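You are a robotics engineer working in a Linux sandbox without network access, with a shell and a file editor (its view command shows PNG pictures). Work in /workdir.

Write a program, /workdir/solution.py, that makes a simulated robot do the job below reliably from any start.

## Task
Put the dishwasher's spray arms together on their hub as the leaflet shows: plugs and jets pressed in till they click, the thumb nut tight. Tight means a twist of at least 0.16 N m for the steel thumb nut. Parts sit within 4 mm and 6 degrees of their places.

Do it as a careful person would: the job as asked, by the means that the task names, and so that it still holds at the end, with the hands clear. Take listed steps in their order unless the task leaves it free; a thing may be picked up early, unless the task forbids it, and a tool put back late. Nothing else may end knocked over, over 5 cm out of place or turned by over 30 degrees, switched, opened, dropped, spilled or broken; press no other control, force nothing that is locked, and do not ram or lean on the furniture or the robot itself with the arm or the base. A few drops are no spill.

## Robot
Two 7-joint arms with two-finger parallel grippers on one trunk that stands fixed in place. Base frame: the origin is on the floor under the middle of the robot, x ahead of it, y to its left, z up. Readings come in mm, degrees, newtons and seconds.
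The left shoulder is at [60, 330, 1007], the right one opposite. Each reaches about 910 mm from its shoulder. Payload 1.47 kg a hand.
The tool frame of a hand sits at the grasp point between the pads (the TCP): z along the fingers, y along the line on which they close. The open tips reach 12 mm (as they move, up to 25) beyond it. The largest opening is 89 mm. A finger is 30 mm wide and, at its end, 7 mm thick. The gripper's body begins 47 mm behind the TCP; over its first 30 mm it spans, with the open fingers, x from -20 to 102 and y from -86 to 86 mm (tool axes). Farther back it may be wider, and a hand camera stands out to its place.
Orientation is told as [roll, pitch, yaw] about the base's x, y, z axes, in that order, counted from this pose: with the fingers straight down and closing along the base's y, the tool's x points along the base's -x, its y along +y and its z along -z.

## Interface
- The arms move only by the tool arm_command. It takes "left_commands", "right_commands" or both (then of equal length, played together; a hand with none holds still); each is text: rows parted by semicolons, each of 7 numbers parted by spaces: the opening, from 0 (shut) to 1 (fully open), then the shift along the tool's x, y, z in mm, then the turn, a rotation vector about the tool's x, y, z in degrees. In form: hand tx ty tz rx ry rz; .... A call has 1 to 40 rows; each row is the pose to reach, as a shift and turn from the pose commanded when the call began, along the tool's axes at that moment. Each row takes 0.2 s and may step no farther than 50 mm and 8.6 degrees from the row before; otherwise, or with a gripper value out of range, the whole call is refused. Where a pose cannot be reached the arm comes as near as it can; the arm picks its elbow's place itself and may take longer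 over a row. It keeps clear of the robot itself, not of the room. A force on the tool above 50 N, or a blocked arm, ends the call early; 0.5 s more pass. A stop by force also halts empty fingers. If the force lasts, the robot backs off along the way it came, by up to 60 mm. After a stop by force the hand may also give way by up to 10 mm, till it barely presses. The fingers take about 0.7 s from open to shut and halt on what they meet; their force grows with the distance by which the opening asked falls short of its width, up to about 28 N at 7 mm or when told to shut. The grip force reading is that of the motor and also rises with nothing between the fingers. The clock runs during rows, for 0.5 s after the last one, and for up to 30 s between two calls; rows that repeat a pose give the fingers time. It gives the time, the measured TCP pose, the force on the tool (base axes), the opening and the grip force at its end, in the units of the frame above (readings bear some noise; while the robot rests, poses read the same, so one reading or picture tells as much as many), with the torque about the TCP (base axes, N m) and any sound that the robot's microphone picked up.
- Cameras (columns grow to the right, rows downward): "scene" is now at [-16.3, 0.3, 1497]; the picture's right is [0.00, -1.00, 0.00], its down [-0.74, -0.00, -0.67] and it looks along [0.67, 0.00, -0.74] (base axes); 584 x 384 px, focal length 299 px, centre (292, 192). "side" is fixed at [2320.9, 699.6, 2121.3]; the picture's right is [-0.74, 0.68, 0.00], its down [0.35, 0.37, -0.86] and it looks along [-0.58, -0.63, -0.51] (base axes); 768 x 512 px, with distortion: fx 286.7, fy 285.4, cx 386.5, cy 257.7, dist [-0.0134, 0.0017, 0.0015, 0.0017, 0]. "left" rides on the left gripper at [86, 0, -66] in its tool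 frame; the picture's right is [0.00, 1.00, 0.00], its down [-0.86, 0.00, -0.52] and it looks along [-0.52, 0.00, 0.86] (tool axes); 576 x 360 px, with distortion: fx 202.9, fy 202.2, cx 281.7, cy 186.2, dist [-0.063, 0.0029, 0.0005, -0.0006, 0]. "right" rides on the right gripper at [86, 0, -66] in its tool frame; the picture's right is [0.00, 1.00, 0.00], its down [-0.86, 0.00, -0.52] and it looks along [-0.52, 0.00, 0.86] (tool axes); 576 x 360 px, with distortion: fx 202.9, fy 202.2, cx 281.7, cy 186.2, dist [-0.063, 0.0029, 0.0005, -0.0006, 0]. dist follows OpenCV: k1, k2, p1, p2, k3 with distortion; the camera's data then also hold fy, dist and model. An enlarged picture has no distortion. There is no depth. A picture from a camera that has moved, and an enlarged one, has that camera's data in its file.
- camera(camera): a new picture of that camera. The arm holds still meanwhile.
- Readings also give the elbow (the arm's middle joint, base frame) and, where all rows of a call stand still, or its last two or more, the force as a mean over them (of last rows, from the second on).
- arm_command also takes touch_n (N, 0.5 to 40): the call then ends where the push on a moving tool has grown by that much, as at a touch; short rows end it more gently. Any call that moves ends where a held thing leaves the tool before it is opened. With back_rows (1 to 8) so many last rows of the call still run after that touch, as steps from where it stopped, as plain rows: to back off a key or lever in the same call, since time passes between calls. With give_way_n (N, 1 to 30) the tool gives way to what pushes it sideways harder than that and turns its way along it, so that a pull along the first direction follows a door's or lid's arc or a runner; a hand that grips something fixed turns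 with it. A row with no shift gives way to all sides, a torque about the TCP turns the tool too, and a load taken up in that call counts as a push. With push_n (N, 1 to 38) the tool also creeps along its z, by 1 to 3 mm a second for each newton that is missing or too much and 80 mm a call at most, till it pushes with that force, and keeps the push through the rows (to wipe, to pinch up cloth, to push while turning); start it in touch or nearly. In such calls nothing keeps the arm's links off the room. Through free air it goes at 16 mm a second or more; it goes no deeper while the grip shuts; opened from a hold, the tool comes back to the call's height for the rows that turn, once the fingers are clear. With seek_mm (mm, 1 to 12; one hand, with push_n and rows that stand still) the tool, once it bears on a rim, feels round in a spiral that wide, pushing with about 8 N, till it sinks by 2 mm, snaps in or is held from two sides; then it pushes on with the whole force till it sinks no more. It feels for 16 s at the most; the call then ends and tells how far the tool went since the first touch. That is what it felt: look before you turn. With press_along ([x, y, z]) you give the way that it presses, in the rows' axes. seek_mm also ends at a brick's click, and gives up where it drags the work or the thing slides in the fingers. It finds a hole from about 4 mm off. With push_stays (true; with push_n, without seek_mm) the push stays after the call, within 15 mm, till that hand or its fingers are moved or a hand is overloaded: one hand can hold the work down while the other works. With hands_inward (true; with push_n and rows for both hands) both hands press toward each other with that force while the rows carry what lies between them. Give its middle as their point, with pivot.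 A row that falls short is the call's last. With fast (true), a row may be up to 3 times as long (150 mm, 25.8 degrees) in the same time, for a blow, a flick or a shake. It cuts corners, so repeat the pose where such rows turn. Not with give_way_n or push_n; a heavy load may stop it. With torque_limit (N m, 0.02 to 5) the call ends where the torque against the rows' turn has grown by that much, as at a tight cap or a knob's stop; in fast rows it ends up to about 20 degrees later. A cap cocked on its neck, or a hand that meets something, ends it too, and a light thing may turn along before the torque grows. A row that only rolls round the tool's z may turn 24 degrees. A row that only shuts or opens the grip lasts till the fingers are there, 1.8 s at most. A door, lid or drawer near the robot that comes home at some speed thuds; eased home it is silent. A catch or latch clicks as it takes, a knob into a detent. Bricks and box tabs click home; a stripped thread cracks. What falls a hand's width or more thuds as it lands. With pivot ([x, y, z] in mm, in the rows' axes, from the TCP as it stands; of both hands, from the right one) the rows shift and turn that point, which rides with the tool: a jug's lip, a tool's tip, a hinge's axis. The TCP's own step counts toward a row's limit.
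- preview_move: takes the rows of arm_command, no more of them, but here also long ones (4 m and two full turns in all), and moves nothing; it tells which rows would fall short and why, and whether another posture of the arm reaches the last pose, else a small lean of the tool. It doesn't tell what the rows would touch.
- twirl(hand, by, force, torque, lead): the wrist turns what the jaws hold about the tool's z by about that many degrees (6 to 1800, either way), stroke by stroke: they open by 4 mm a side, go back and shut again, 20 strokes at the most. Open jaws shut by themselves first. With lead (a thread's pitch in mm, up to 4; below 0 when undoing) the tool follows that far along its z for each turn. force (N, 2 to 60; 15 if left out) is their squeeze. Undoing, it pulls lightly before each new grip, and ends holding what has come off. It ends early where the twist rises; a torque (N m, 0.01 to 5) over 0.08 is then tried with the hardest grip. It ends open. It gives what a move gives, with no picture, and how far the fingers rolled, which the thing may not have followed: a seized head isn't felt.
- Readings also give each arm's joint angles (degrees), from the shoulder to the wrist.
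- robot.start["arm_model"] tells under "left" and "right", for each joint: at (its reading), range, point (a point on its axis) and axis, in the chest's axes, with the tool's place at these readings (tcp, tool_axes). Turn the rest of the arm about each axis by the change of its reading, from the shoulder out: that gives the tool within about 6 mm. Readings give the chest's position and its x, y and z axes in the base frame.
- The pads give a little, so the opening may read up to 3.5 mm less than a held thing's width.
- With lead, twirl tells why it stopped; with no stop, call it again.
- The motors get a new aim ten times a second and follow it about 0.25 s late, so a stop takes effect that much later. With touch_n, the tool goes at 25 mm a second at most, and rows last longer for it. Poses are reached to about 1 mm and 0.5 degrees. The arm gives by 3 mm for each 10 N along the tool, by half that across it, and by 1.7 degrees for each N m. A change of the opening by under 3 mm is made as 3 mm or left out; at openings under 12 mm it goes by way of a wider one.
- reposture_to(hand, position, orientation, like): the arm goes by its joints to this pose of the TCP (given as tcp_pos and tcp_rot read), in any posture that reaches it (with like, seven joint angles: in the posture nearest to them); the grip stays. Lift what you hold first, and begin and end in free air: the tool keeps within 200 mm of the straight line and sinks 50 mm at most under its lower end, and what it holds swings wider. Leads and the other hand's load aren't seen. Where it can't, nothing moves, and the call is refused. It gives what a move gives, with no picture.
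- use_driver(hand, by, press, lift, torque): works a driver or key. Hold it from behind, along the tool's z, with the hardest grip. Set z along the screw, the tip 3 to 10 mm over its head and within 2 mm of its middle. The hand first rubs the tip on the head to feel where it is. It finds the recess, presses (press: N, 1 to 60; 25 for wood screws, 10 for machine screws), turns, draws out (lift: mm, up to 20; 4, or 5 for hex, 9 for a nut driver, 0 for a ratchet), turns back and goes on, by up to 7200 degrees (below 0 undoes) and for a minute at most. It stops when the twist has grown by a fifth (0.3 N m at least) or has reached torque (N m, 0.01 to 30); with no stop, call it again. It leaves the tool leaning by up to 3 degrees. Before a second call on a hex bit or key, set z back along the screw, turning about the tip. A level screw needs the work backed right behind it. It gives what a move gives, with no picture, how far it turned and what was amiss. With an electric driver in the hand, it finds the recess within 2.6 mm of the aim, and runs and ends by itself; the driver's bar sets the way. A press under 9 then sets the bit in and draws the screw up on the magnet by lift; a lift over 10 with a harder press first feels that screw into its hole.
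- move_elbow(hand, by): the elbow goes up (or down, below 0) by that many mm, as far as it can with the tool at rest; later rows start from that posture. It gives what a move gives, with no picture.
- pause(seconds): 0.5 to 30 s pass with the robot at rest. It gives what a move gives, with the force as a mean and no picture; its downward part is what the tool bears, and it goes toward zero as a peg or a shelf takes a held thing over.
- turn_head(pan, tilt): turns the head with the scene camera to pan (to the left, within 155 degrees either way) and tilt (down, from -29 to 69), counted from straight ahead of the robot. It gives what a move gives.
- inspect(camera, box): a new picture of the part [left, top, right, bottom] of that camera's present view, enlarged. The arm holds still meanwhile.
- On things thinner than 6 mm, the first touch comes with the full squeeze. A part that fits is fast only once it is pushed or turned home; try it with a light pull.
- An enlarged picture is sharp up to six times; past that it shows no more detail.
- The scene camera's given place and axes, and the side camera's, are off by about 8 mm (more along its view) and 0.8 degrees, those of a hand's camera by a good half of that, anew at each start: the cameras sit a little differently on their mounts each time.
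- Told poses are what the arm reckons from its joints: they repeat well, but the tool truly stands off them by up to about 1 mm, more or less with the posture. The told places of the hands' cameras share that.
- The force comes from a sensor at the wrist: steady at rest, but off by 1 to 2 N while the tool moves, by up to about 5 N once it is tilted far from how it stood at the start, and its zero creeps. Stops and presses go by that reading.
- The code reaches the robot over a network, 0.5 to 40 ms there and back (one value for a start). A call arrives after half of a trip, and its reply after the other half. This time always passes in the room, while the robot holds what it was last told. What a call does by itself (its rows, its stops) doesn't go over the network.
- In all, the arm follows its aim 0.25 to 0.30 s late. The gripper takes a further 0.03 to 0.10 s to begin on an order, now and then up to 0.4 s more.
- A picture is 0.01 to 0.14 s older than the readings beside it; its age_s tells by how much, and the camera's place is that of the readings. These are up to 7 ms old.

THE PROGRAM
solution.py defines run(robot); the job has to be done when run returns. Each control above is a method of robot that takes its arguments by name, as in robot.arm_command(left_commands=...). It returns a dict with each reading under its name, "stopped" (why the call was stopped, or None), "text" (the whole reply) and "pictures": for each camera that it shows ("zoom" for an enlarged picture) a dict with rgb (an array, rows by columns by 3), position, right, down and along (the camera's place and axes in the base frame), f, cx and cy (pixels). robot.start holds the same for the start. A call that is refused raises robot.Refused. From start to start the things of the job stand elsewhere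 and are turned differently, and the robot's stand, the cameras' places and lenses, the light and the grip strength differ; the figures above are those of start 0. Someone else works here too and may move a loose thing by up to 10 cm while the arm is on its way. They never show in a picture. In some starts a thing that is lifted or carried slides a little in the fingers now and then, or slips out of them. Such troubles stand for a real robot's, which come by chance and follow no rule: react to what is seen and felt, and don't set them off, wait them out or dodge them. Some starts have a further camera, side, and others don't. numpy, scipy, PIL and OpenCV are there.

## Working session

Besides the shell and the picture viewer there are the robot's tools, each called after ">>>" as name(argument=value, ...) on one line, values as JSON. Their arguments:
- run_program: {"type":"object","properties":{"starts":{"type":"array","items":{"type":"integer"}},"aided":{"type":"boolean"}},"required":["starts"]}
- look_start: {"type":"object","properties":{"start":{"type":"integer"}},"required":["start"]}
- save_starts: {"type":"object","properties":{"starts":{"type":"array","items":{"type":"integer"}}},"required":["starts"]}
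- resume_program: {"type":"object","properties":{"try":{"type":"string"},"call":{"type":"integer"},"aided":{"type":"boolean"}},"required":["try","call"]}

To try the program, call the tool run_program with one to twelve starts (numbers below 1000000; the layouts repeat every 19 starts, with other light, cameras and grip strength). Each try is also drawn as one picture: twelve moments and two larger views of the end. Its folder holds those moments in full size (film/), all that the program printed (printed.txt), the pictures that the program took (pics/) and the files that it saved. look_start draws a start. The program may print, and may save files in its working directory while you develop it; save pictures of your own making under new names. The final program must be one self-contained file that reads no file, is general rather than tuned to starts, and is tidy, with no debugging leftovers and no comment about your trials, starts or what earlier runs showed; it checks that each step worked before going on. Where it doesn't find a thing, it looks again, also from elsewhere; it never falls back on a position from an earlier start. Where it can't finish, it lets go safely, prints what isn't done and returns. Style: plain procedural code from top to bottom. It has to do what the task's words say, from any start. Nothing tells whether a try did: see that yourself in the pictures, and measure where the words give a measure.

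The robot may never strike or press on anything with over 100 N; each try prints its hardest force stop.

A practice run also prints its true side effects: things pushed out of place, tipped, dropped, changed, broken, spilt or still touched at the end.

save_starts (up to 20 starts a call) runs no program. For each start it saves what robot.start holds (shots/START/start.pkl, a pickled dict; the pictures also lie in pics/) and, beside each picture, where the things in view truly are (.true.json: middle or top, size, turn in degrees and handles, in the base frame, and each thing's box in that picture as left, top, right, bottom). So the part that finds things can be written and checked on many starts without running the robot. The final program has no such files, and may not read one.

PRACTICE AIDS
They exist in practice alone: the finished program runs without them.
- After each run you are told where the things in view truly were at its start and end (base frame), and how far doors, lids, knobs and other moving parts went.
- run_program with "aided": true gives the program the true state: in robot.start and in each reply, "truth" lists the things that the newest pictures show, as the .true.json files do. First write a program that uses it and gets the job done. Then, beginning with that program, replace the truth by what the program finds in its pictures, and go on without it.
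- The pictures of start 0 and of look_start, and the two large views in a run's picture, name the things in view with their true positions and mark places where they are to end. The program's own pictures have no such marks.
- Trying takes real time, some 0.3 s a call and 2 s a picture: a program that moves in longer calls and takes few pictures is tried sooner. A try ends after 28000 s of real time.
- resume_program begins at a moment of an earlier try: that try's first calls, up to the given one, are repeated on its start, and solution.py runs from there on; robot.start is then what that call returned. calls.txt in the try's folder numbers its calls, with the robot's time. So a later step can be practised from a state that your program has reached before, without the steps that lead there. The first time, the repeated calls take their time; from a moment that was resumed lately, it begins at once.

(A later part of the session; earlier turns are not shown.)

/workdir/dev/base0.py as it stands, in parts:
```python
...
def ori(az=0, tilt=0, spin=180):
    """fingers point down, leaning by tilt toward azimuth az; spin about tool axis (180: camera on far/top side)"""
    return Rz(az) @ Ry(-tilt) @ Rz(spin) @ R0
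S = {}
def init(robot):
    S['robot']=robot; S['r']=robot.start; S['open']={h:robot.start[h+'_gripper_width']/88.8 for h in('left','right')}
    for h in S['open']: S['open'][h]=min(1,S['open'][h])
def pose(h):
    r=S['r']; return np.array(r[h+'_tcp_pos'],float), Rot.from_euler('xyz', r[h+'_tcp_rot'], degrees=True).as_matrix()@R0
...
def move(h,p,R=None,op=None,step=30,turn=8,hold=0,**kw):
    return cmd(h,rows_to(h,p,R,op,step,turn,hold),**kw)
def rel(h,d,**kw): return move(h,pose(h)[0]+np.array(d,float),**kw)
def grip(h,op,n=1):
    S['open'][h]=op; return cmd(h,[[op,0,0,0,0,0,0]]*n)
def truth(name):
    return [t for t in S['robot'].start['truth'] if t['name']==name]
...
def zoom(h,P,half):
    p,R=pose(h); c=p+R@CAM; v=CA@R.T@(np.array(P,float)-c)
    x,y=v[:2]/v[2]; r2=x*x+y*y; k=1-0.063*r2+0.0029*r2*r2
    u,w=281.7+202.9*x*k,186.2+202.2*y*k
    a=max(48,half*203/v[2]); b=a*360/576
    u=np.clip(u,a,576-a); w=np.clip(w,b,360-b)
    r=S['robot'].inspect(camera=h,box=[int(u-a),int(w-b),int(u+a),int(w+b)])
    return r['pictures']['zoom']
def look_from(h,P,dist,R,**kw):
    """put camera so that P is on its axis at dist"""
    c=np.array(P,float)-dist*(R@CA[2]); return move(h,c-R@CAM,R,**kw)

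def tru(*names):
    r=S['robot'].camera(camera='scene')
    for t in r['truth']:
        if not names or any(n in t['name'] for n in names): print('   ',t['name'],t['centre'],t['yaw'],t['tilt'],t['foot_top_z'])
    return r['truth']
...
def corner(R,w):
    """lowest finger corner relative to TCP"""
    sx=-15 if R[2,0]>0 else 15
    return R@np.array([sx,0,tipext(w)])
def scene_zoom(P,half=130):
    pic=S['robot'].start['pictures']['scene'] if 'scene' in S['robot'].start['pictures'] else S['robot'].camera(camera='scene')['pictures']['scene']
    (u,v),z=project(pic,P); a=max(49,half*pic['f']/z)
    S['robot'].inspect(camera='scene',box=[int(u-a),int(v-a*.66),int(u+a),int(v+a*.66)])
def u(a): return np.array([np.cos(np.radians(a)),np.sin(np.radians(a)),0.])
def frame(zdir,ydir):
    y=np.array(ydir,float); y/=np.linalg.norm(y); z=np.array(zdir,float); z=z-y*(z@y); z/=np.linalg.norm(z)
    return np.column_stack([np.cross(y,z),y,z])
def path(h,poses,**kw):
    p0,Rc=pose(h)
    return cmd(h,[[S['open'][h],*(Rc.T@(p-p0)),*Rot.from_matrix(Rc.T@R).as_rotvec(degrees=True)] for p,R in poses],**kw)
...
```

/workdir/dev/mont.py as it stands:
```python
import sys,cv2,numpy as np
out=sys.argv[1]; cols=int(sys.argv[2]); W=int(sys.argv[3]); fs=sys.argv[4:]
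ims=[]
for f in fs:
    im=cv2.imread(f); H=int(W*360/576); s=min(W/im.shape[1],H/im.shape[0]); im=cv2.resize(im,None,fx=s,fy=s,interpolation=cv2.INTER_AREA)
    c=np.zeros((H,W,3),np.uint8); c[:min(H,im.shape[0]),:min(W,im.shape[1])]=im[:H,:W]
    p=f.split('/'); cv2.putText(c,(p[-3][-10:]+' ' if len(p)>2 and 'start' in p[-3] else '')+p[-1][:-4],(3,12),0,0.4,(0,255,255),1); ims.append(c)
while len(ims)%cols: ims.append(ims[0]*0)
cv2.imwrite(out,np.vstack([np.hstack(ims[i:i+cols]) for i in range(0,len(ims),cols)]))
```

>>> resume_program(try="007_start0", call=52, aided=true)

```text
start 0: the program ran to its end; ended at 97 s after 37 calls; force stops 0; side effects: sa plug1 is still touched; picture: runs/009_start0/film.png
truly, at the start (base frame, mm): spray arm hub middle [777.0, 122.0, 805.0], turned -91.0 degrees; bearing ring middle [600.0, -178.0, 750.0], turned -1.0 degrees; thick wash arm middle [592.0, 141.0, 763.0], turned -91.0 degrees; thin rinse arm middle [522.0, 143.0, 762.0], turned -91.0 degrees; end plug middle [662.0, -181.0, 761.0], turned -1.0 degrees; end plug middle [661.0, -250.0, 761.0], turned 179.0 degrees; blue rinse jet middle [725.0, -182.0, 758.0], turned -1.0 degrees; blue rinse jet middle [779.0, -254.0, 758.0], turned -1.0 degrees; yellow rinse jet middle [724.0, -252.0, 758.0], turned -1.0 degrees; yellow rinse jet middle [780.0, -184.0, 758.0], turned -1.0 degrees; steel thumb nut middle [599.0, -252.0, 753.0], turned -1.0 degrees; spray arm tray middle [558.0, 142.0, 747.0], turned -91.0 degrees; jet tray middle [695.0, -217.0, 747.0], turned -91.0 degrees
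truly, at the end (base frame, mm): spray arm hub middle [777.0, 125.0, 805.0], turned -91.0 degrees; bearing ring middle [777.0, 124.0, 781.0], turned 13.0 degrees; thick wash arm middle [777.0, 125.0, 806.0], turned -90.0 degrees; thin rinse arm middle [522.0, 143.0, 762.0], turned -91.0 degrees; end plug middle [662.0, -181.0, 761.0], turned -1.0 degrees; end plug middle [776.0, -83.0, 806.0], turned 0.0 degrees; blue rinse jet middle [725.0, -182.0, 758.0], turned -1.0 degrees; yellow rinse jet middle [780.0, -184.0, 758.0], turned -1.0 degrees; jet tray middle [695.0, -217.0, 747.0], turned -91.0 degrees; leaflet middle [1016.0, 144.0, 873.0], turned -82.0 degrees; spray arm tray middle [558.0, 142.0, 747.0], turned -91.0 degrees
.6 775.5 r=-0.3 0.3 90.1 F=-0.3 -0.5 0.3 T=0.07 -0.06 0 w=33.6 g=27.8 
t=75.5 r p=661 -264.1 875.4 r=-0.3 0.3 90.1 F=-0.2 -0.1 -0.3 T=0.03 -0.03 0.02 w=33.6 g=27.8 
    end plug [662.0, -181.0, 761.0] -1.0 90 [742.0, 780.0]
    end plug [661.0, -251.0, 861.0] 179.0 90 [842.0, 880.0]
t=77.3 r p=767.6 -133 849.4 r=-22.2 0.4 89.9 F=-0.2 -0.5 0 T=0.04 -0.05 0.08 w=33.6 g=27.7 
t=79.3 r p=768.9 -111.1 820.5 r=-22.4 1.2 89.4 F=-0.6 -8.2 1.4 T=0.04 -0.08 0.02 w=33.6 g=27.7 
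    end plug [662.0, -181.0, 761.0] -1.0 90 [742.0, 780.0]
    end plug [774.0, -98.0, 807.0] -3.0 89 [786.0, 828.0]
t=80.6 r p=768.4 -110.8 820.2 r=-22.4 0.9 89.7 F=-0.2 -0.3 0 T=0.03 -0.03 0.06 w=33.6 g=27.5 stopped in row 4 (right hand): the force on the tool changed by as much as was asked; the commanded pose now l
    end plug [662.0, -181.0, 761.0] -1.0 90 [742.0, 780.0]
    end plug [773.0, -98.0, 807.0] -2.0 90 [786.0, 827.0]
t=81.8 r p=767.3 -108.8 819.7 r=-22.4 0.9 89.7 F=-0.2 -0.4 -0.1 T=0.04 -0.06 0.06 w=33.6 g=27.7 
t=82.9 r p=767.4 -105.7 819.6 r=-22.4 0.9 89.7 F=-0.2 -0.3 -0.2 T=0.05 -0.05 0.07 w=33.6 g=28.2 
t=84.1 r p=767.4 -103.3 819.6 r=-22.4 0.9 89.7 F=-0.3 -0.1 -0.2 T=0.02 -0.06 0.05 w=33.6 g=27.7 
t=85.2 r p=767.6 -101.2 819.8 r=-22.4 0.9 89.7 F=-0.4 -0.3 0 T=0.05 -0.07 0.06 w=33.6 g=27.4 
t=86.4 r p=767.8 -100.1 819.6 r=-22.4 1 89.6 F=-0.4 -2.7 -0.1 T=0.01 -0.07 0.04 w=33.6 g=28.2 
t=87.5 r p=768.5 -100.2 819.5 r=-22.4 1.1 89.5 F=-0.6 -5.1 0 T=0.01 -0.08 0.05 w=33.6 g=27.8 
t=88.7 r p=768.6 -100.1 819.4 r=-22.4 1.3 89.3 F=-0.6 -7.7 0.1 T=-0.03 -0.07 0.04 w=33.6 g=27.7 
t=89.8 r p=769 -99.6 819.1 r=-22.4 1.4 89.2 F=-0.6 -9.7 0.4 T=-0.06 -0.07 0.02 w=33.6 g=28.0 
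t=91.0 r p=769.1 -98.8 819.7 r=-22.4 1.4 89.3 F=-1.2 -12 0.5 T=-0.04 -0.09 0.17 w=33.6 g=27.7 heard: snap
t=92.1 r p=769.2 -98.8 819.7 r=-22.5 1.5 89.2 F=-1.5 -13.7 0.8 T=-0.05 -0.1 0.21 w=33.6 g=27.3 
t=93.3 r p=769.5 -98.7 819.7 r=-22.4 1.6 89.1 F=-1.7 -15.5 1.1 T=-0.07 -0.1 0.22 w=33.6 g=27.5 
t=94.5 r p=770.3 -98.5 819.5 r=-22.4 1.7 89 F=-1.6 -18.1 1.8 T=-0.09 -0.09 0.22 w=33.6 g=27.2 
t=95.6 r p=770.4 -98.4 819.5 r=-22.4 1.8 88.8 F=-1.6 -20 2.2 T=-0.09 -0.1 0.2 w=33.3 g=27.1 
t=96.8 r p=770.6 -95.7 819.5 r=-22.4 1.9 88.8 F=-1.3 -20.2 2 T=-0.12 -0.06 0.17 w=33.3 g=27.3 
    spray arm hub [777.0, 125.0, 805.0] -91.0 0 [740.0, 869.0]
    thick wash arm [777.0, 125.0, 806.0] -90.0 0 [787.0, 825.0]
    end plug [662.0, -181.0, 761.0] -1.0 90 [742.0, 780.0]
    end plug [776.0, -83.0, 806.0] -1.0 90 [785.0, 826.0]
```

```bash
cd /workdir; cat > dev/e8.py <<'EOF'
def run(robot):
    init(robot); S['open']['right']=0
    hub=np.array([777,125,806.]); L='left'; Rr='right'
    rel(Rr,[0,-17,0],step=4); grip(Rr,0.6); rel(Rr,[0,-20,100]); move(Rr,[450,-450,980],ori(0,0,180))
    grip(L,0.6); rel(L,[0,0,100]); move(L,[600,140,930],ori(0,0,180))
    # measuring views of the thin arm
    for y in (143+170,143+85,143,143-85,143-170):
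        look_from(L,[522,y,775],150,ori(0,31,180),op=1); zoom(L,[522,y,775],45)
    look_from(L,[522,143+130,775],200,ori(0,-10,180)); zoom(L,[522,143+130,775],100)
    # left plug straight from the tray
    ax=u(-91); 
    R=Rot.from_rotvec(ax*-25,degrees=True).as_matrix()@frame([0,-np.sin(np.radians(25)),-np.cos(np.radians(25))],[1,0,0]); print(R)
    tip=np.array([662,-181-14.5,761.]); face=np.array([662,-181-3.5,761.])
    move(L,[640,-100,900],R,op=0.6)
    P=face-ax*2-R@np.array([-15 if R[:,0]@ax<0 else 15,0,24.4-9])
    P=face-ax*9-R@np.array([0,0,24.4-9])
    move(L,P-R[:,2]*60,R); move(L,P,R,step=10,touch_n=5,hold=1)
    robot.camera(camera=L); scene_zoom(tip,60)
    grip(L,0); off=pose(L)[1].T@(tip-pose(L)[0]); print(off)
    rel(L,[0,0,100]); tru('plug'); robot.camera(camera=L)
EOF
cat dev/base0.py dev/e8.py > solution.py
```

```text
(no output)
```

>>> resume_program(try="009_start0", call=89, aided=true)

```text
start 0: the program ran to its end; ended at 127 s after 29 calls; force stops 0; side effects: none; picture: runs/010_start0/film.png
truly, at the start (base frame, mm): spray arm hub middle [777.0, 122.0, 805.0], turned -91.0 degrees; bearing ring middle [600.0, -178.0, 750.0], turned -1.0 degrees; thick wash arm middle [592.0, 141.0, 763.0], turned -91.0 degrees; thin rinse arm middle [522.0, 143.0, 762.0], turned -91.0 degrees; end plug middle [662.0, -181.0, 761.0], turned -1.0 degrees; end plug middle [661.0, -250.0, 761.0], turned 179.0 degrees; blue rinse jet middle [725.0, -182.0, 758.0], turned -1.0 degrees; blue rinse jet middle [779.0, -254.0, 758.0], turned -1.0 degrees; yellow rinse jet middle [724.0, -252.0, 758.0], turned -1.0 degrees; yellow rinse jet middle [780.0, -184.0, 758.0], turned -1.0 degrees; steel thumb nut middle [599.0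, -252.0, 753.0], turned -1.0 degrees; spray arm tray middle [558.0, 142.0, 747.0], turned -91.0 degrees; jet tray middle [695.0, -217.0, 747.0], turned -91.0 degrees
truly, at the end (base frame, mm): spray arm hub middle [777.0, 125.0, 805.0], turned -91.0 degrees; thick wash arm middle [777.0, 125.0, 806.0], turned -91.0 degrees; thin rinse arm middle [522.0, 143.0, 762.0], turned -91.0 degrees; end plug middle [662.0, -181.0, 761.0], turned -1.0 degrees; end plug middle [773.0, -83.0, 806.0], turned -1.0 degrees; blue rinse jet middle [725.0, -182.0, 758.0], turned -1.0 degrees; blue rinse jet middle [779.0, -254.0, 758.0], turned -1.0 degrees; yellow rinse jet middle [724.0, -252.0, 758.0], turned -1.0 degrees; yellow rinse jet middle [780.0, -184.0, 758.0], turned -1.0 degrees; steel thumb nut middle [599.0, -252.0, 753.0], turned -1.0 degrees; spray arm tray middle [558.0, 142.0, 747.0], turned -91.0 degrees; jet tray middle [695.0, -217.0, 747.0], turned -91.0 degrees; leaflet middle [1016.0, 144.0, 873.0], turned -82.0 degrees
=98.4 r p=769.5 -95.6 819.4 r=-22.6 1.4 88.8 F=1.5 -3.2 -0.9 T=-0.21 -0.14 -0.38 w=33.3 g=27.3 
t=99.5 r p=767.3 -92.5 819.5 r=-22.5 0.9 89.8 F=-0.2 -0.1 0 T=0.01 -0.05 0.05 w=52.8 g=0.0 
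t=100.9 r p=768.5 -113.7 919.5 r=-22.2 0.8 89.8 F=-0.2 -0.2 -0.6 T=0.02 -0.05 0.04 w=52.8 g=0.0 
t=104.7 r p=449.6 -450.2 979.5 r=-0.1 0.2 -180 F=-0.6 -0.4 -0.1 T=0.07 -0.08 0.02 w=52.8 g=0.1 
t=105.7 l p=779.9 272.2 817.3 r=-0.1 0 88.8 F=0.2 -0.1 -0.2 T=0.01 0.01 0.01 w=52.8 g=0.1 
t=106.8 l p=777.5 272.5 841.9 r=-0.1 0 88.8 F=0 0 -0.2 T=-0.01 -0.01 0 w=52.8 g=0.0 left hand out of reach, approached as far as the arm can: row 2 (row 2: the arm is stretched; short by 25.0 mm
t=109.8 l p=600.1 140.8 929.6 r=0.2 0.3 -179.9 F=0.2 -0.2 -0.2 T=0.03 0.03 0.01 w=52.8 g=0.2 
t=112.8 l p=481.2 312.8 825.2 r=0.1 30.5 -179.9 F=0.1 0.1 -0.4 T=-0.01 0 0 w=88.8 g=0.1 
t=114.0 l p=483.8 227.7 824.5 r=-0.1 31 -179.9 F=0.2 -0.3 -0.1 T=0.01 0.01 0.01 w=88.8 g=0.0 
t=115.2 l p=482 142.7 823.6 r=0 31 179.7 F=-0.2 0.2 0 T=-0.06 -0.03 -0.03 w=88.8 g=0.0 
t=116.5 l p=481.6 58.9 823.5 r=-0.1 30.9 179.8 F=-0.3 0.5 -0.4 T=-0.07 -0.06 -0.05 w=88.8 g=0.1 
t=117.7 l p=483.3 -26.8 824.3 r=-0.1 31.4 -179.8 F=0 0.2 -0.1 T=-0.05 -0.02 -0.03 w=88.8 g=0.0 
t=120.5 l p=557.8 272.4 875.4 r=0.3 -10.2 179.7 F=0.2 0 -0.2 T=-0.02 0.03 0.02 w=88.8 g=0.0 
[[-0.17709726  0.90633632 -0.38365483]
 [ 0.90939903  0.00163491 -0.41592154]
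 [-0.37633756 -0.42255389 -0.82451091]]
t=123.5 l p=619.3 -2.8 892.8 r=-18.3 -23.5 -105.6 F=0 0 -0.2 T=-0.02 0.02 0.01 w=52.8 g=0.1 left hand out of reach, approached as far as the arm can: row 10 (row 10: the arm is stretched; short by 11.0 
t=124.2 l p=619.3 -5.2 892.2 r=-18.4 -23.5 -105.2 F=-0.3 -0.5 -0.2 T=0.05 -0.04 0 w=52.8 g=0.1 left hand out of reach, approached as far as the arm can: row 1 (row 1: the arm is stretched; short by 27.0 mm
t=125.0 l p=619.5 -6.4 889.5 r=-18.6 -23.7 -104.7 F=0.1 0.3 0.1 T=-0.05 0 0.03 w=52.8 g=0.0 left hand out of reach, approached as far as the arm can: row 1 (row 1: the arm is stretched; short by 7.0 mm 
t=126.2 l p=619.7 -7.2 889.6 r=-18.6 -23.7 -104.7 F=0 0.2 0.1 T=-0.02 0.01 0.03 w=0.0 g=22.3 
[-105.25642558  143.59867048  148.6090398 ]
t=127.0 l p=618.6 -6.4 901.6 r=-18.4 -23.7 -104.7 F=0.2 0 0.2 T=0 0 0.01 w=0.0 g=22.1 left hand out of reach, approached as far as the arm can: row 1 (row 1: the arm is stretched; short by 13.0 mm
    end plug [662.0, -181.0, 761.0] -1.0 90 [742.0, 780.0]
    end plug [773.0, -83.0, 806.0] -1.0 90 [785.0, 826.0]
```

```bash
cd /workdir; cd runs/010_start0/pics; ls *_zoom.png | tail -8; python3 /workdir/dev/mont.py /tmp/m.png 2 576 $(ls *_zoom.png | tail -7 | head -6)
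```

```text
110_zoom.png
121_zoom.png
123_zoom.png
125_zoom.png
127_zoom.png
129_zoom.png
132_zoom.png
138_zoom.png
```

View /tmp/m.png

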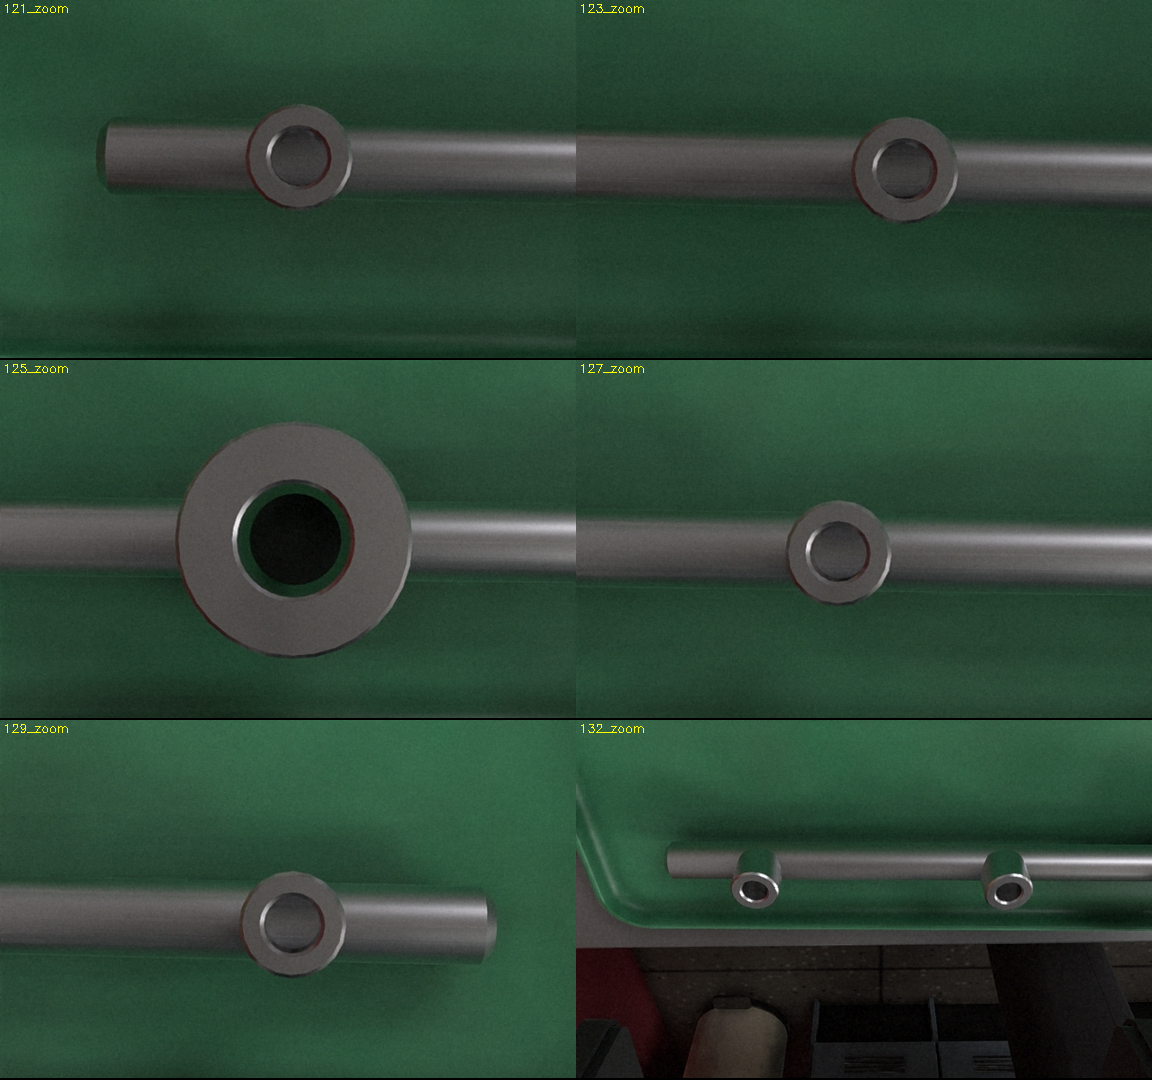

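```bash
cd /workdir; cat > dev/geo.py <<'EOF'
import json,numpy as np,cv2
def load(path):
    d=json.load(open(path[:-4]+'.json'))
    for k in('position','right','down','along'): d[k]=np.array(d[k],float)
    d['rgb']=cv2.imread(path)[:,:,::-1].copy(); return d
def ray(p,u,v):
    d=p['along']+p['right']*(u-p['cx'])/p['f']+p['down']*(v-p['cy'])/p.get('fy',p['f']); return d
def onz(p,u,v,z):
    d=ray(p,u,v); return p['position']+d*(z-p['position'][2])/d[2]
def tri(obs):
    A=np.zeros((3,3));b=np.zeros(3)
    for p,u,v in obs:
        d=ray(p,u,v);d/=np.linalg.norm(d);M=np.eye(3)-np.outer(d,d);A+=M;b+=M@p['position']
    return np.linalg.solve(A,b)
EOF
cat > /tmp/a.py <<'EOF'
import sys; sys.path.insert(0,'/workdir/dev')
from geo import *
D='runs/010_start0/pics/'
P={k:load(D+f'{k}_zoom.png') for k in (121,123,125,127,129,132)}
for k,(u,v,w) in {121:(299,157,106),123:(329,170,106),125:(294,180,235),127:(263,192,105),129:(294,204,105)}.items():
    print(k,onz(P[k],u,v,778).round(1), P[k]['position'], P[k]['f'], np.linalg.norm(onz(P[k],u-w/2,v,778)-onz(P[k],u+w/2,v,778)))
print(tri([(P[121],299,157),(P[132],179,170)]),tri([(P[123],329,170),(P[132],433,171)]))
print(onz(P[121],97,155,762),onz(P[129],497,211,762))
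EOF
python3 /tmp/a.py
cat > dev/e9.py <<'EOF'
def run(robot):
    init(robot)
    move('left',[560,130,950],ori(0,25,0))
    r=robot.camera(camera='left')
    T={t['name']:t for t in r['truth']}
    for n in ('leaflet','spray arm hub'):
        if n in T: print(T[n])
EOF
cat dev/base0.py dev/e9.py > solution.py
```

```text
121 [525.8 312.1 778. ] [521.6 312.8 926.8] 945.4 16.677636477878703
123 [524.1 222.1 778. ] [523.7 227.6 926. ] 945.4 16.59005378803242
125 [522.  142.6 778. ] [521.7 142.3 925.4] 942.4 36.75626912536098
127 [520.2  62.2 778. ] [521.5  58.3 925.5] 933.0 16.60334044599301
129 [518.4 -27.6 778. ] [522.2 -26.8 926.5] 945.4 16.490154962271088
[525.98703503 312.2570179  773.30401824] [524.2570839  221.52299152 772.77000782]
[526.5748016  347.25278263 762.        ] [516.91706587 -62.96320703 762.        ]
```

>>> run_program(starts=[9,14], aided=true)

```text
start 9: the program ran to its end; ended at 2 s after 2 calls; force stops 0; side effects: none; picture: runs/011_start9/film.png
truly, at the start (base frame, mm): spray arm hub middle [776.0, 40.0, 805.0], turned -94.0 degrees; bearing ring middle [527.0, -292.0, 750.0], turned 10.0 degrees; thick wash arm middle [611.0, 80.0, 763.0], turned -86.0 degrees; thin rinse arm middle [541.0, 75.0, 762.0], turned -86.0 degrees; end plug middle [589.0, -284.0, 761.0], turned 9.0 degrees; end plug middle [600.0, -352.0, 761.0], turned -170.0 degrees; blue rinse jet middle [650.0, -273.0, 758.0], turned 10.0 degrees; blue rinse jet middle [716.0, -333.0, 758.0], turned 10.0 degrees; yellow rinse jet middle [662.0, -342.0, 758.0], turned 10.0 degrees; yellow rinse jet middle [705.0, -264.0, 758.0], turned 10.0 degrees; steel thumb nut middle [539.0, -365.0, 753.0], turned 10.0 degrees; spray arm tray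 middle [577.0, 78.0, 747.0], turned -86.0 degrees; jet tray middle [627.0, -313.0, 747.0], turned -80.0 degrees
truly, at the end (base frame, mm): spray arm hub middle [776.0, 40.0, 805.0], turned -94.0 degrees; bearing ring middle [527.0, -292.0, 750.0], turned 10.0 degrees; thick wash arm middle [611.0, 80.0, 763.0], turned -86.0 degrees; thin rinse arm middle [541.0, 75.0, 762.0], turned -86.0 degrees; end plug middle [589.0, -284.0, 761.0], turned 9.0 degrees; end plug middle [600.0, -352.0, 761.0], turned -170.0 degrees; blue rinse jet middle [650.0, -273.0, 758.0], turned 10.0 degrees; blue rinse jet middle [716.0, -333.0, 758.0], turned 10.0 degrees; yellow rinse jet middle [662.0, -342.0, 758.0], turned 10.0 degrees; yellow rinse jet middle [705.0, -264.0, 758.0], turned 10.0 degrees; steel thumb nut middle [539.0, -365.0, 753.0], turned 10.0 degrees; spray arm tray middle [577.0, 78.0, 747.0], turned -86.0 degrees; jet tray middle [627.0, -313.0, 747.0], turned -80.0 degrees
t=1.9 l p=560.4 130.3 950 r=0.1 -25.1 0.1 F=0.4 0 0.3 T=0 0.08 0.01 w=88.7 g=0.0 
{'name': 'spray arm hub', 'centre': [776.0, 40.0, 805.0], 'size': [170.0, 170.0, 129.0], 'yaw': -94.0, 'tilt': 0, 'foot_top_z': [740.0, 869.0]}

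start 14: the program ran to its end; ended at 2 s after 2 calls; force stops 0; side effects: none; picture: runs/011_start14/film.png
truly, at the start (base frame, mm): spray arm hub middle [755.0, 61.0, 805.0], turned -92.0 degrees; bearing ring middle [541.0, -209.0, 750.0], turned 6.0 degrees; thick wash arm middle [595.0, 142.0, 763.0], turned -91.0 degrees; thin rinse arm middle [525.0, 144.0, 762.0], turned -91.0 degrees; end plug middle [603.0, -205.0, 761.0], turned 6.0 degrees; end plug middle [610.0, -274.0, 761.0], turned -174.0 degrees; blue rinse jet middle [666.0, -199.0, 758.0], turned 6.0 degrees; blue rinse jet middle [728.0, -263.0, 758.0], turned 6.0 degrees; yellow rinse jet middle [673.0, -268.0, 758.0], turned 6.0 degrees; yellow rinse jet middle [721.0, -193.0, 758.0], turned 6.0 degrees; steel thumb nut middle [549.0, -283.0, 753.0], turned 6.0 degrees; spray arm tray middle [561.0, 143.0, 747.0], turned -91.0 degrees; jet tray middle [640.0, -236.0, 747.0], turned -84.0 degrees
truly, at the end (base frame, mm): spray arm hub middle [755.0, 61.0, 805.0], turned -92.0 degrees; bearing ring middle [541.0, -209.0, 750.0], turned 6.0 degrees; thick wash arm middle [595.0, 142.0, 763.0], turned -91.0 degrees; thin rinse arm middle [525.0, 144.0, 762.0], turned -91.0 degrees; end plug middle [603.0, -205.0, 761.0], turned 6.0 degrees; end plug middle [610.0, -274.0, 761.0], turned -174.0 degrees; blue rinse jet middle [666.0, -199.0, 758.0], turned 6.0 degrees; blue rinse jet middle [728.0, -263.0, 758.0], turned 6.0 degrees; yellow rinse jet middle [673.0, -268.0, 758.0], turned 6.0 degrees; yellow rinse jet middle [721.0, -193.0, 758.0], turned 6.0 degrees; steel thumb nut middle [549.0, -283.0, 753.0], turned 6.0 degrees; spray arm tray middle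 [561.0, 143.0, 747.0], turned -91.0 degrees; jet tray middle [640.0, -236.0, 747.0], turned -84.0 degrees
t=2.2 l p=560.1 130.2 950.1 r=-0.2 -24.8 0.1 F=0.1 -0.2 -0.2 T=0.01 0 0.01 w=88.9 g=0.1 
{'name': 'spray arm hub', 'centre': [755.0, 61.0, 805.0], 'size': [170.0, 170.0, 129.0], 'yaw': -92.0, 'tilt': 0, 'foot_top_z': [740.0, 869.0]}
```

```bash
cd /workdir; cat >> dev/geo.py <<'EOF'
def proj(p,P):
    d=np.asarray(P,float)-p['position']; z=d@p['along']; x=(d@p['right'])/z; y=(d@p['down'])/z
    if 'dist' in p and p['dist'] is not None:
        k1,k2,p1,p2,_=p['dist']; r2=x*x+y*y; k=1+k1*r2+k2*r2*r2
        x,y=x*k+2*p1*x*y+p2*(r2+2*x*x), y*k+p1*(r2+2*y*y)+2*p2*x*y
    return np.stack([p['cx']+p['f']*x,p['cy']+p.get('fy',p['f'])*y],-1),z
def ortho(p,z,x0,x1,y0,y1,res):
    X,Y=np.meshgrid(np.arange(x1,x0,-res),np.arange(y1,y0,-res),indexing='ij')
    uv,d=proj(p,np.stack([X,Y,X*0+z],-1)); uv[d<1]=-9
    return cv2.remap(p['rgb'],(uv[...,0]-.5).astype('f4'),(uv[...,1]-.5).astype('f4'),cv2.INTER_LINEAR)
EOF
cat > /tmp/a.py <<'EOF'
import sys,pickle; sys.path.insert(0,'/workdir/dev')
from geo import *
ims=[]
for s in range(19):
    st=pickle.load(open(f'shots/{s}/start.pkl','rb'))
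    p=st['pictures']['left']
    o=ortho(p,740,440,1040,-400,560,3.0).copy()
    hub=[t for t in json.load(open(f'shots/{s}/pics/000_left.true.json'))['things'] if 'hub' in t['name']][0]['centre']
    c=(int((560-hub[1])/3),int((1040-hub[0])/3))
    cv2.circle(o,c,int(150/3),(255,0,0),1); cv2.circle(o,c,int(200/3),(0,0,255),1)
    cv2.putText(o,str(s),(3,15),0,.5,(255,255,0),1)
    ims.append(o)
print(st['pictures']['left'].keys())
ims.append(o*0)
cv2.imwrite('/tmp/m.png',np.vstack([np.hstack(ims[i:i+4]) for i in range(0,20,4)])[:,:,::-1])
EOF
python3 /tmp/a.py
```

```text
dict_keys(['position', 'right', 'down', 'along', 'f', 'cx', 'cy', 'fy', 'dist', 'model', 'age_s', 'rgb'])
```

View /tmp/m.png

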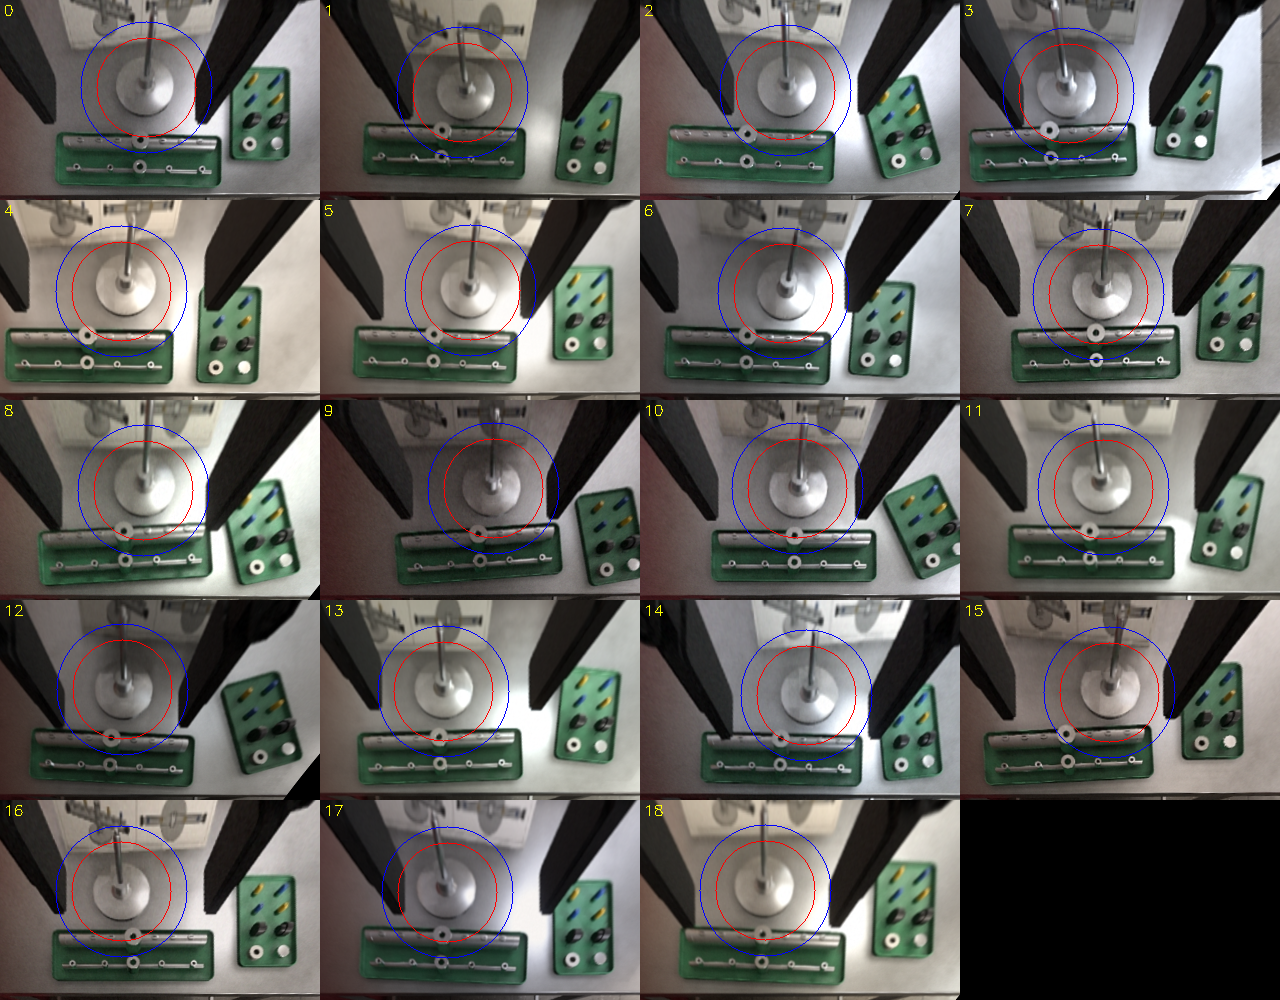

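```bash
cd /workdir; cat >> dev/base0.py <<'EOF'
SH={'left':np.array([60,330,1007.]),'right':np.array([60,-330,1007.])}
def az(h,P): return np.degrees(np.arctan2(P[1]-SH[h][1],P[0]-SH[h][0]))
def slack(h,p,R):
    q=p-247*R[:,2]-SH[h]; a=q@R[:,2]; b=np.linalg.norm(q-a*R[:,2]); return 648.8-np.hypot(a,b-76)
def find(name,near=None,quiet=True):
    T=[t for t in S['robot'].camera(camera='scene')['truth'] if name in t['name']]
    if not T:
        for c in('left','right'):
            T+=[t for t in S['robot'].camera(camera=c)['truth'] if name in t['name']]
    if near is not None: T.sort(key=lambda t:np.linalg.norm(np.array(t['centre'])-near))
    print('   ',T[0]['name'],T[0]['centre'],T[0]['yaw'],T[0]['tilt'],T[0]['foot_top_z'])
    return np.array(T[0]['centre'],float),T[0]['yaw']
def creep(h,P,R,d,back=(24,12,5,0),**kw):
    for b in back: move(h,P-np.array(d)*b,R,step=20,hold=0,**kw)
DOWN=np.array([0,0,-1.])
def pick(h,C,zlow,w,R,op,fwd=2):
    a=np.degrees(np.arctan2(R[1,2],R[0,2]))
    P=np.array([C[0],C[1],zlow])-corner(R,w); 
    k=corner(R,w); P=np.array([C[0],C[1],zlow])-k-fwd*u(a)
    move(h,P+[0,0,70],R,op=op); creep(h,P,R,DOWN,(15,0))
    grip(h,0); p,Rm=pose(h); return Rm.T@(np.array(C,float)-p)
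EOF
cat > dev/p1.py <<'EOF'
def run(robot):
    init(robot); L='left'; Rr='right'
    T=lambda n,i=0:np.array(truth(n)[i]['centre'],float)
    hub=T('spray arm hub')
    move(Rr,[450,-350,1000],ori(0,0,-90)); move(Rr,[500,-330,950],ori(0,20,180))
    move(L,[500,200,1000],ori(0,0,90)); move(L,[560,200,980],ori(-15,20,180))
    R=ori(az(L,hub),40,180); P=np.array([hub[0],hub[1],800])-R[:,2]*12
    move(L,P-R[:,2]*120+[0,0,30],R,op=0.5); move(L,P-R[:,2]*40,R); move(L,P,R,step=15); grip(L,0)
    goal=np.array([745,100,805.]); d=goal-hub; G=pose(L)[0]+d
    for i in range(5):
        e=G-pose(L)[0]; e[2]=0
        if np.linalg.norm(e)<3: break
        rel(L,e,step=8,hold=1)
    f=np.array(S['r']['left_ft_force']); rel(L,f*0.9,hold=1)
    grip(L,0.5); move(L,pose(L)[0]-R[:,2]*120+[0,0,30],R); move(L,[480,350,950],ori(-15,20,180))
    hub,_=find('hub')
    a=az(Rr,hub)
    ring=T('bearing ring'); ring[2]=744
    off=pick(Rr,ring,745.5,40,ori(10,40,180),0.62)
    rel(Rr,[0,0,160]); R=ori(a,40,180); P=np.array([hub[0],hub[1],872])-R@off; print(slack(Rr,P,R))
    creep(Rr,P,R,DOWN); rel(Rr,[0,0,-85],step=8,touch_n=5); grip(Rr,0.62); move(Rr,pose(Rr)[0]-R[:,2]*60+[0,0,30],R); move(Rr,[500,-330,950],ori(0,30,180))
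    find('ring')
    th=T('thick wash arm'); th[2]=744; yaw=truth('thick wash arm')[0]['yaw']
    off=pick(L,th,762,48,ori(yaw,25,180),0.72,0)
    rel(L,[0,0,150]); R=ori(a-90,25,180); P=np.array([hub[0],hub[1],872])-R@off; print(slack(L,P,R))
    creep(L,P,R,DOWN); rel(L,[0,0,-84],step=8,touch_n=6); grip(L,0.72); rel(L,[0,0,90]); move(L,[480,450,980],ori(-15,20,180))
    find('thick')
EOF
cat dev/base0.py dev/p1.py > solution.py
```

```text
(no output)
```

>>> run_program(starts=[3], aided=true)

```text
start 3: the program ran to its end; ended at 65 s after 43 calls; force stops 0; side effects: none; picture: runs/012_start3/film.png
truly, at the start (base frame, mm): spray arm hub middle [761.0, 236.0, 805.0], turned -90.0 degrees; bearing ring middle [601.0, -70.0, 750.0], turned -7.0 degrees; thick wash arm middle [606.0, 275.0, 763.0], turned -88.0 degrees; thin rinse arm middle [536.0, 273.0, 762.0], turned -88.0 degrees; end plug middle [662.0, -79.0, 761.0], turned -7.0 degrees; end plug middle [654.0, -148.0, 761.0], turned 173.0 degrees; blue rinse jet middle [725.0, -86.0, 758.0], turned -7.0 degrees; blue rinse jet middle [771.0, -162.0, 758.0], turned -7.0 degrees; yellow rinse jet middle [717.0, -156.0, 758.0], turned -7.0 degrees; yellow rinse jet middle [779.0, -93.0, 758.0], turned -7.0 degrees; steel thumb nut middle [592.0, -143.0, 753.0], turned -7.0 degrees; spray arm tray middle [572.0, 274.0, 747.0], turned -88.0 degrees
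truly, at the end (base frame, mm): spray arm hub middle [738.0, 99.0, 805.0], turned -86.0 degrees; bearing ring middle [601.0, -70.0, 750.0], turned -7.0 degrees; thick wash arm middle [739.0, 99.0, 794.0], turned -58.0 degrees; thin rinse arm middle [536.0, 273.0, 762.0], turned -88.0 degrees; end plug middle [662.0, -79.0, 761.0], turned -7.0 degrees; end plug middle [654.0, -148.0, 761.0], turned 173.0 degrees; blue rinse jet middle [771.0, -162.0, 758.0], turned -7.0 degrees; yellow rinse jet middle [717.0, -156.0, 758.0], turned -7.0 degrees; yellow rinse jet middle [779.0, -93.0, 758.0], turned -7.0 degrees; steel thumb nut middle [592.0, -143.0, 753.0], turned -7.0 degrees; spray arm tray middle [572.0, 274.0, 747.0], turned -88.0 degrees
 robot's body; 
t=34.4 r p=451.4 -410.1 1143 r=0 0 -72.5 F=0 0.2 0.1 T=-0.02 0 0 w=0.0 g=22.7 right hand out of reach, approached as far as the arm can: row 1 (row 1: the arm would meet the robot's body; 
t=35.1 r p=451.5 -410.1 1143 r=0 0 -72.5 F=0 0.2 0.1 T=-0.03 0.01 0 w=0.0 g=22.4 right hand out of reach, approached as far as the arm can: row 1 (row 1: the arm would meet the robot's body; 
t=35.8 r p=451.4 -410.1 1143 r=0 0 -72.5 F=-0.1 0.2 0.1 T=-0.03 -0.01 0 w=0.0 g=22.3 right hand out of reach, approached as far as the arm can: row 1 (row 1: the arm would meet the robot's body; 
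t=39.8 r p=451 -410.4 1057.4 r=0 0.1 -72.5 F=0 0.3 0.4 T=-0.03 0 0.01 w=0.0 g=22.9 
t=40.9 r p=450.9 -410.3 1057.4 r=0 0.1 -72.5 F=-0.1 0.4 0.3 T=-0.05 -0.01 0.01 w=55.6 g=0.1 
t=41.6 r p=451 -410.4 1059.4 r=0.5 0.5 -74 F=0 0.2 -0.1 T=-0.03 0 0.01 w=55.6 g=0.1 right hand out of reach, approached as far as the arm can: row 1 (row 1: the arm would meet the robot's body; 
t=42.4 r p=451 -410.3 1059.4 r=0.6 0.5 -74 F=0 0.2 0.1 T=-0.03 -0.01 0.01 w=55.6 g=0.0 right hand out of reach, approached as far as the arm can: row 1 (row 1: joint 7 at its end (1 is at the shoul
    bearing ring [601.0, -70.0, 750.0] -7.0 0 [744.0, 756.0]
t=44.9 l p=606.2 269.8 859 r=-0.1 24.9 91.7 F=0.1 -0.1 -0.9 T=-0.04 0 -0.01 w=64.5 g=0.0 
t=46.0 l p=605.8 270.9 803.3 r=0.3 25 92 F=-0.3 -0.6 -0.7 T=0.03 -0.05 0.03 w=64.5 g=0.0 
t=46.8 l p=606.2 271.2 790 r=0 25.3 92.3 F=0.3 -0.3 -0.8 T=0 0.02 -0.02 w=64.5 g=0.0 
t=48.2 l p=605.7 271.3 789.4 r=-0.2 25.2 92 F=-0.4 -0.3 -0.3 T=-0.02 0.02 0.03 w=48.1 g=27.8 
t=49.7 l p=605.8 270.8 939.2 r=0 25.2 92.1 F=-0.3 -0.2 -4.7 T=-0.05 -0.06 0.01 w=48.1 g=28.1 
69.48455012213935
t=52.8 l p=740.5 95.2 941.5 r=-0.2 25 122.1 F=-0.6 -0.7 -4 T=0.06 -0.12 0.04 w=48.1 g=28.1 
t=53.5 l p=739.8 96.8 929.4 r=-0.3 25 122.1 F=-0.5 -0.4 -3.8 T=0.04 -0.1 0.04 w=48.1 g=27.7 
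t=54.2 l p=739.4 95.4 922.2 r=0.3 24.8 122.8 F=-0.7 -0.5 -3.9 T=0.04 -0.13 0.04 w=48.1 g=27.5 
t=55.0 l p=739.8 95 917.2 r=0.1 25.4 122.2 F=-0.8 -0.7 -4.5 T=0.03 -0.19 0.08 w=48.1 g=27.7 
t=58.9 l p=739.5 95.7 833.8 r=0 25.4 122.2 F=-0.7 -1 -4.3 T=0.03 -0.2 0.07 w=48.1 g=28.0 
t=59.8 l p=739.7 95.7 834 r=0 25.4 122.3 F=-0.7 -0.5 -0.8 T=0.04 -0.13 0.04 w=63.7 g=0.1 
t=61.1 l p=739.6 95.2 923.5 r=0.1 25.3 122.3 F=-1.1 -0.6 -1.1 T=0.03 -0.19 0.07 w=63.7 g=0.0 
t=64.7 l p=480.2 449.9 980.8 r=0.1 19.9 164.8 F=-0.9 -0.8 0.1 T=0.13 -0.14 0.05 w=63.7 g=0.1 
    thick wash arm [739.0, 99.0, 794.0] -58.0 0 [775.0, 813.0]
```

```bash
cd /workdir; d=$(ls -d runs/* | tail -1); cut -c1-170 $d/printed.txt | sed 's/ T=.* w=/ w=/' | head -32; tail -1 $d/calls.txt
```

```text
t=4.3 r p=451.6 -409.5 1014.4 r=0 -0.1 -72.5 F=0.1 0.2 0.1 w=88.9 g=0.1 right hand out of reach, approached as far as the arm can: row 10 (row 10: joint 7 
t=5.1 r p=451.5 -409.8 1013.7 r=0 0 -72.5 F=0 0 -0.1 w=88.9 g=0.0 right hand out of reach, approached as far as the arm can: row 1 (row 1: joint 7 at its end (1 i
t=8.0 l p=500.2 200.6 1000 r=0.1 -0.1 90 F=0.2 -0.3 -0.4 w=88.9 g=0.1 
t=10.5 l p=559.9 199.7 980 r=0 20 164.9 F=-0.8 -0.4 -0.3 w=88.9 g=0.1 
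t=12.1 l p=677 247.6 931 r=0.2 39.9 172.7 F=-2 -1.2 0.4 w=43.9 g=0.1 
t=13.4 l p=727.9 240.1 840.2 r=0 40.3 172.1 F=-2.1 -1.1 -0.3 w=43.9 g=0.1 
t=14.5 l p=753.6 236.9 809.5 r=0 40.1 172.6 F=-1.9 -1.3 0.1 w=43.9 g=0.0 
t=15.8 l p=753.3 236.1 809 r=0 40 172.4 F=-2.4 -3.1 0.1 w=16.1 g=28.0 
t=20.1 l p=739.5 115.3 804.9 r=-0.6 39.7 173.1 F=0.5 9 -0.1 w=15.6 g=28.0 
t=21.2 l p=737 99.5 804.4 r=-0.6 39.7 173.1 F=1.8 8.9 -0.1 w=15.6 g=28.0 
t=22.2 l p=736.6 98.4 804.6 r=-0.5 39.7 172.7 F=-0.8 1.9 0.1 w=15.6 g=28.1 
t=23.1 l p=736.7 93.7 809.6 r=0.2 39.9 172.6 F=-1.7 -1.2 -0.2 w=44.5 g=0.1 
t=24.8 l p=660.2 103.6 930.6 r=-0.4 39.9 172.2 F=-1.6 -0.9 -0.3 w=44.5 g=0.1 
t=27.5 l p=479.9 350.2 949.9 r=0 20.3 165.1 F=-0.8 -0.7 0.1 w=44.5 g=0.1 
    spray arm hub [738.0, 99.0, 805.0] -86.0 0 [740.0, 869.0]
t=28.8 r p=451.6 -409.7 1013.7 r=0 0 -72.5 F=-0.1 0.1 0.1 w=54.9 g=0.1 right hand out of reach, approached as far as the arm can: row 1 (row 1: joint 7 at
t=29.5 r p=451.6 -409.7 1013.7 r=0 0 -72.5 F=-0.1 0.1 0.2 w=54.9 g=0.0 right hand out of reach, approached as far as the arm can: row 1 (row 1: joint 7 at
t=30.2 r p=451.6 -409.7 1013.7 r=0 0 -72.5 F=-0.2 0.1 0.2 w=54.9 g=0.1 right hand out of reach, approached as far as the arm can: row 1 (row 1: joint 7
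t=31.4 r p=451.6 -409.7 1013.7 r=0 0 -72.5 F=-0.2 0 0.3 w=0.0 g=22.7 
t=32.9 r p=451.5 -410.1 1143.3 r=-0.1 0 -72.5 F=-0.3 0.2 0 w=0.0 g=23.3 right hand out of reach, approached as far as the arm can: row 5 (row 5: the arm w
357.2924087714869
t=33.6 r p=451.4 -410.1 1143 r=0 0 -72.5 F=0 0.2 0 w=0.0 g=22.4 right hand out of reach, approached as far as the arm can: row 1 (row 1: the arm would 
t=34.4 r p=451.4 -410.1 1143 r=0 0 -72.5 F=0 0.2 0.1 w=0.0 g=22.7 right hand out of reach, approached as far as the arm can: row 1 (row 1: the arm would meet 
t=35.1 r p=451.5 -410.1 1143 r=0 0 -72.5 F=0 0.2 0.1 w=0.0 g=22.4 right hand out of reach, approached as far as the arm can: row 1 (row 1: the arm would me
t=35.8 r p=451.4 -410.1 1143 r=0 0 -72.5 F=-0.1 0.2 0.1 w=0.0 g=22.3 right hand out of reach, approached as far as the arm can: row 1 (row 1: the arm woul
t=39.8 r p=451 -410.4 1057.4 r=0 0.1 -72.5 F=0 0.3 0.4 w=0.0 g=22.9 
t=40.9 r p=450.9 -410.3 1057.4 r=0 0.1 -72.5 F=-0.1 0.4 0.3 w=55.6 g=0.1 
t=41.6 r p=451 -410.4 1059.4 r=0.5 0.5 -74 F=0 0.2 -0.1 w=55.6 g=0.1 right hand out of reach, approached as far as the arm can: row 1 (row 1: the arm would
t=42.4 r p=451 -410.3 1059.4 r=0.6 0.5 -74 F=0 0.2 0.1 w=55.6 g=0.0 right hand out of reach, approached as far as the arm can: row 1 (row 1: joint 7 at
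    bearing ring [601.0, -70.0, 750.0] -7.0 0 [744.0, 756.0]
t=44.9 l p=606.2 269.8 859 r=-0.1 24.9 91.7 F=0.1 -0.1 -0.9 w=64.5 g=0.0 
t=46.0 l p=605.8 270.9 803.3 r=0.3 25 92 F=-0.3 -0.6 -0.7 w=64.5 g=0.0 
43 64.7 s camera
```

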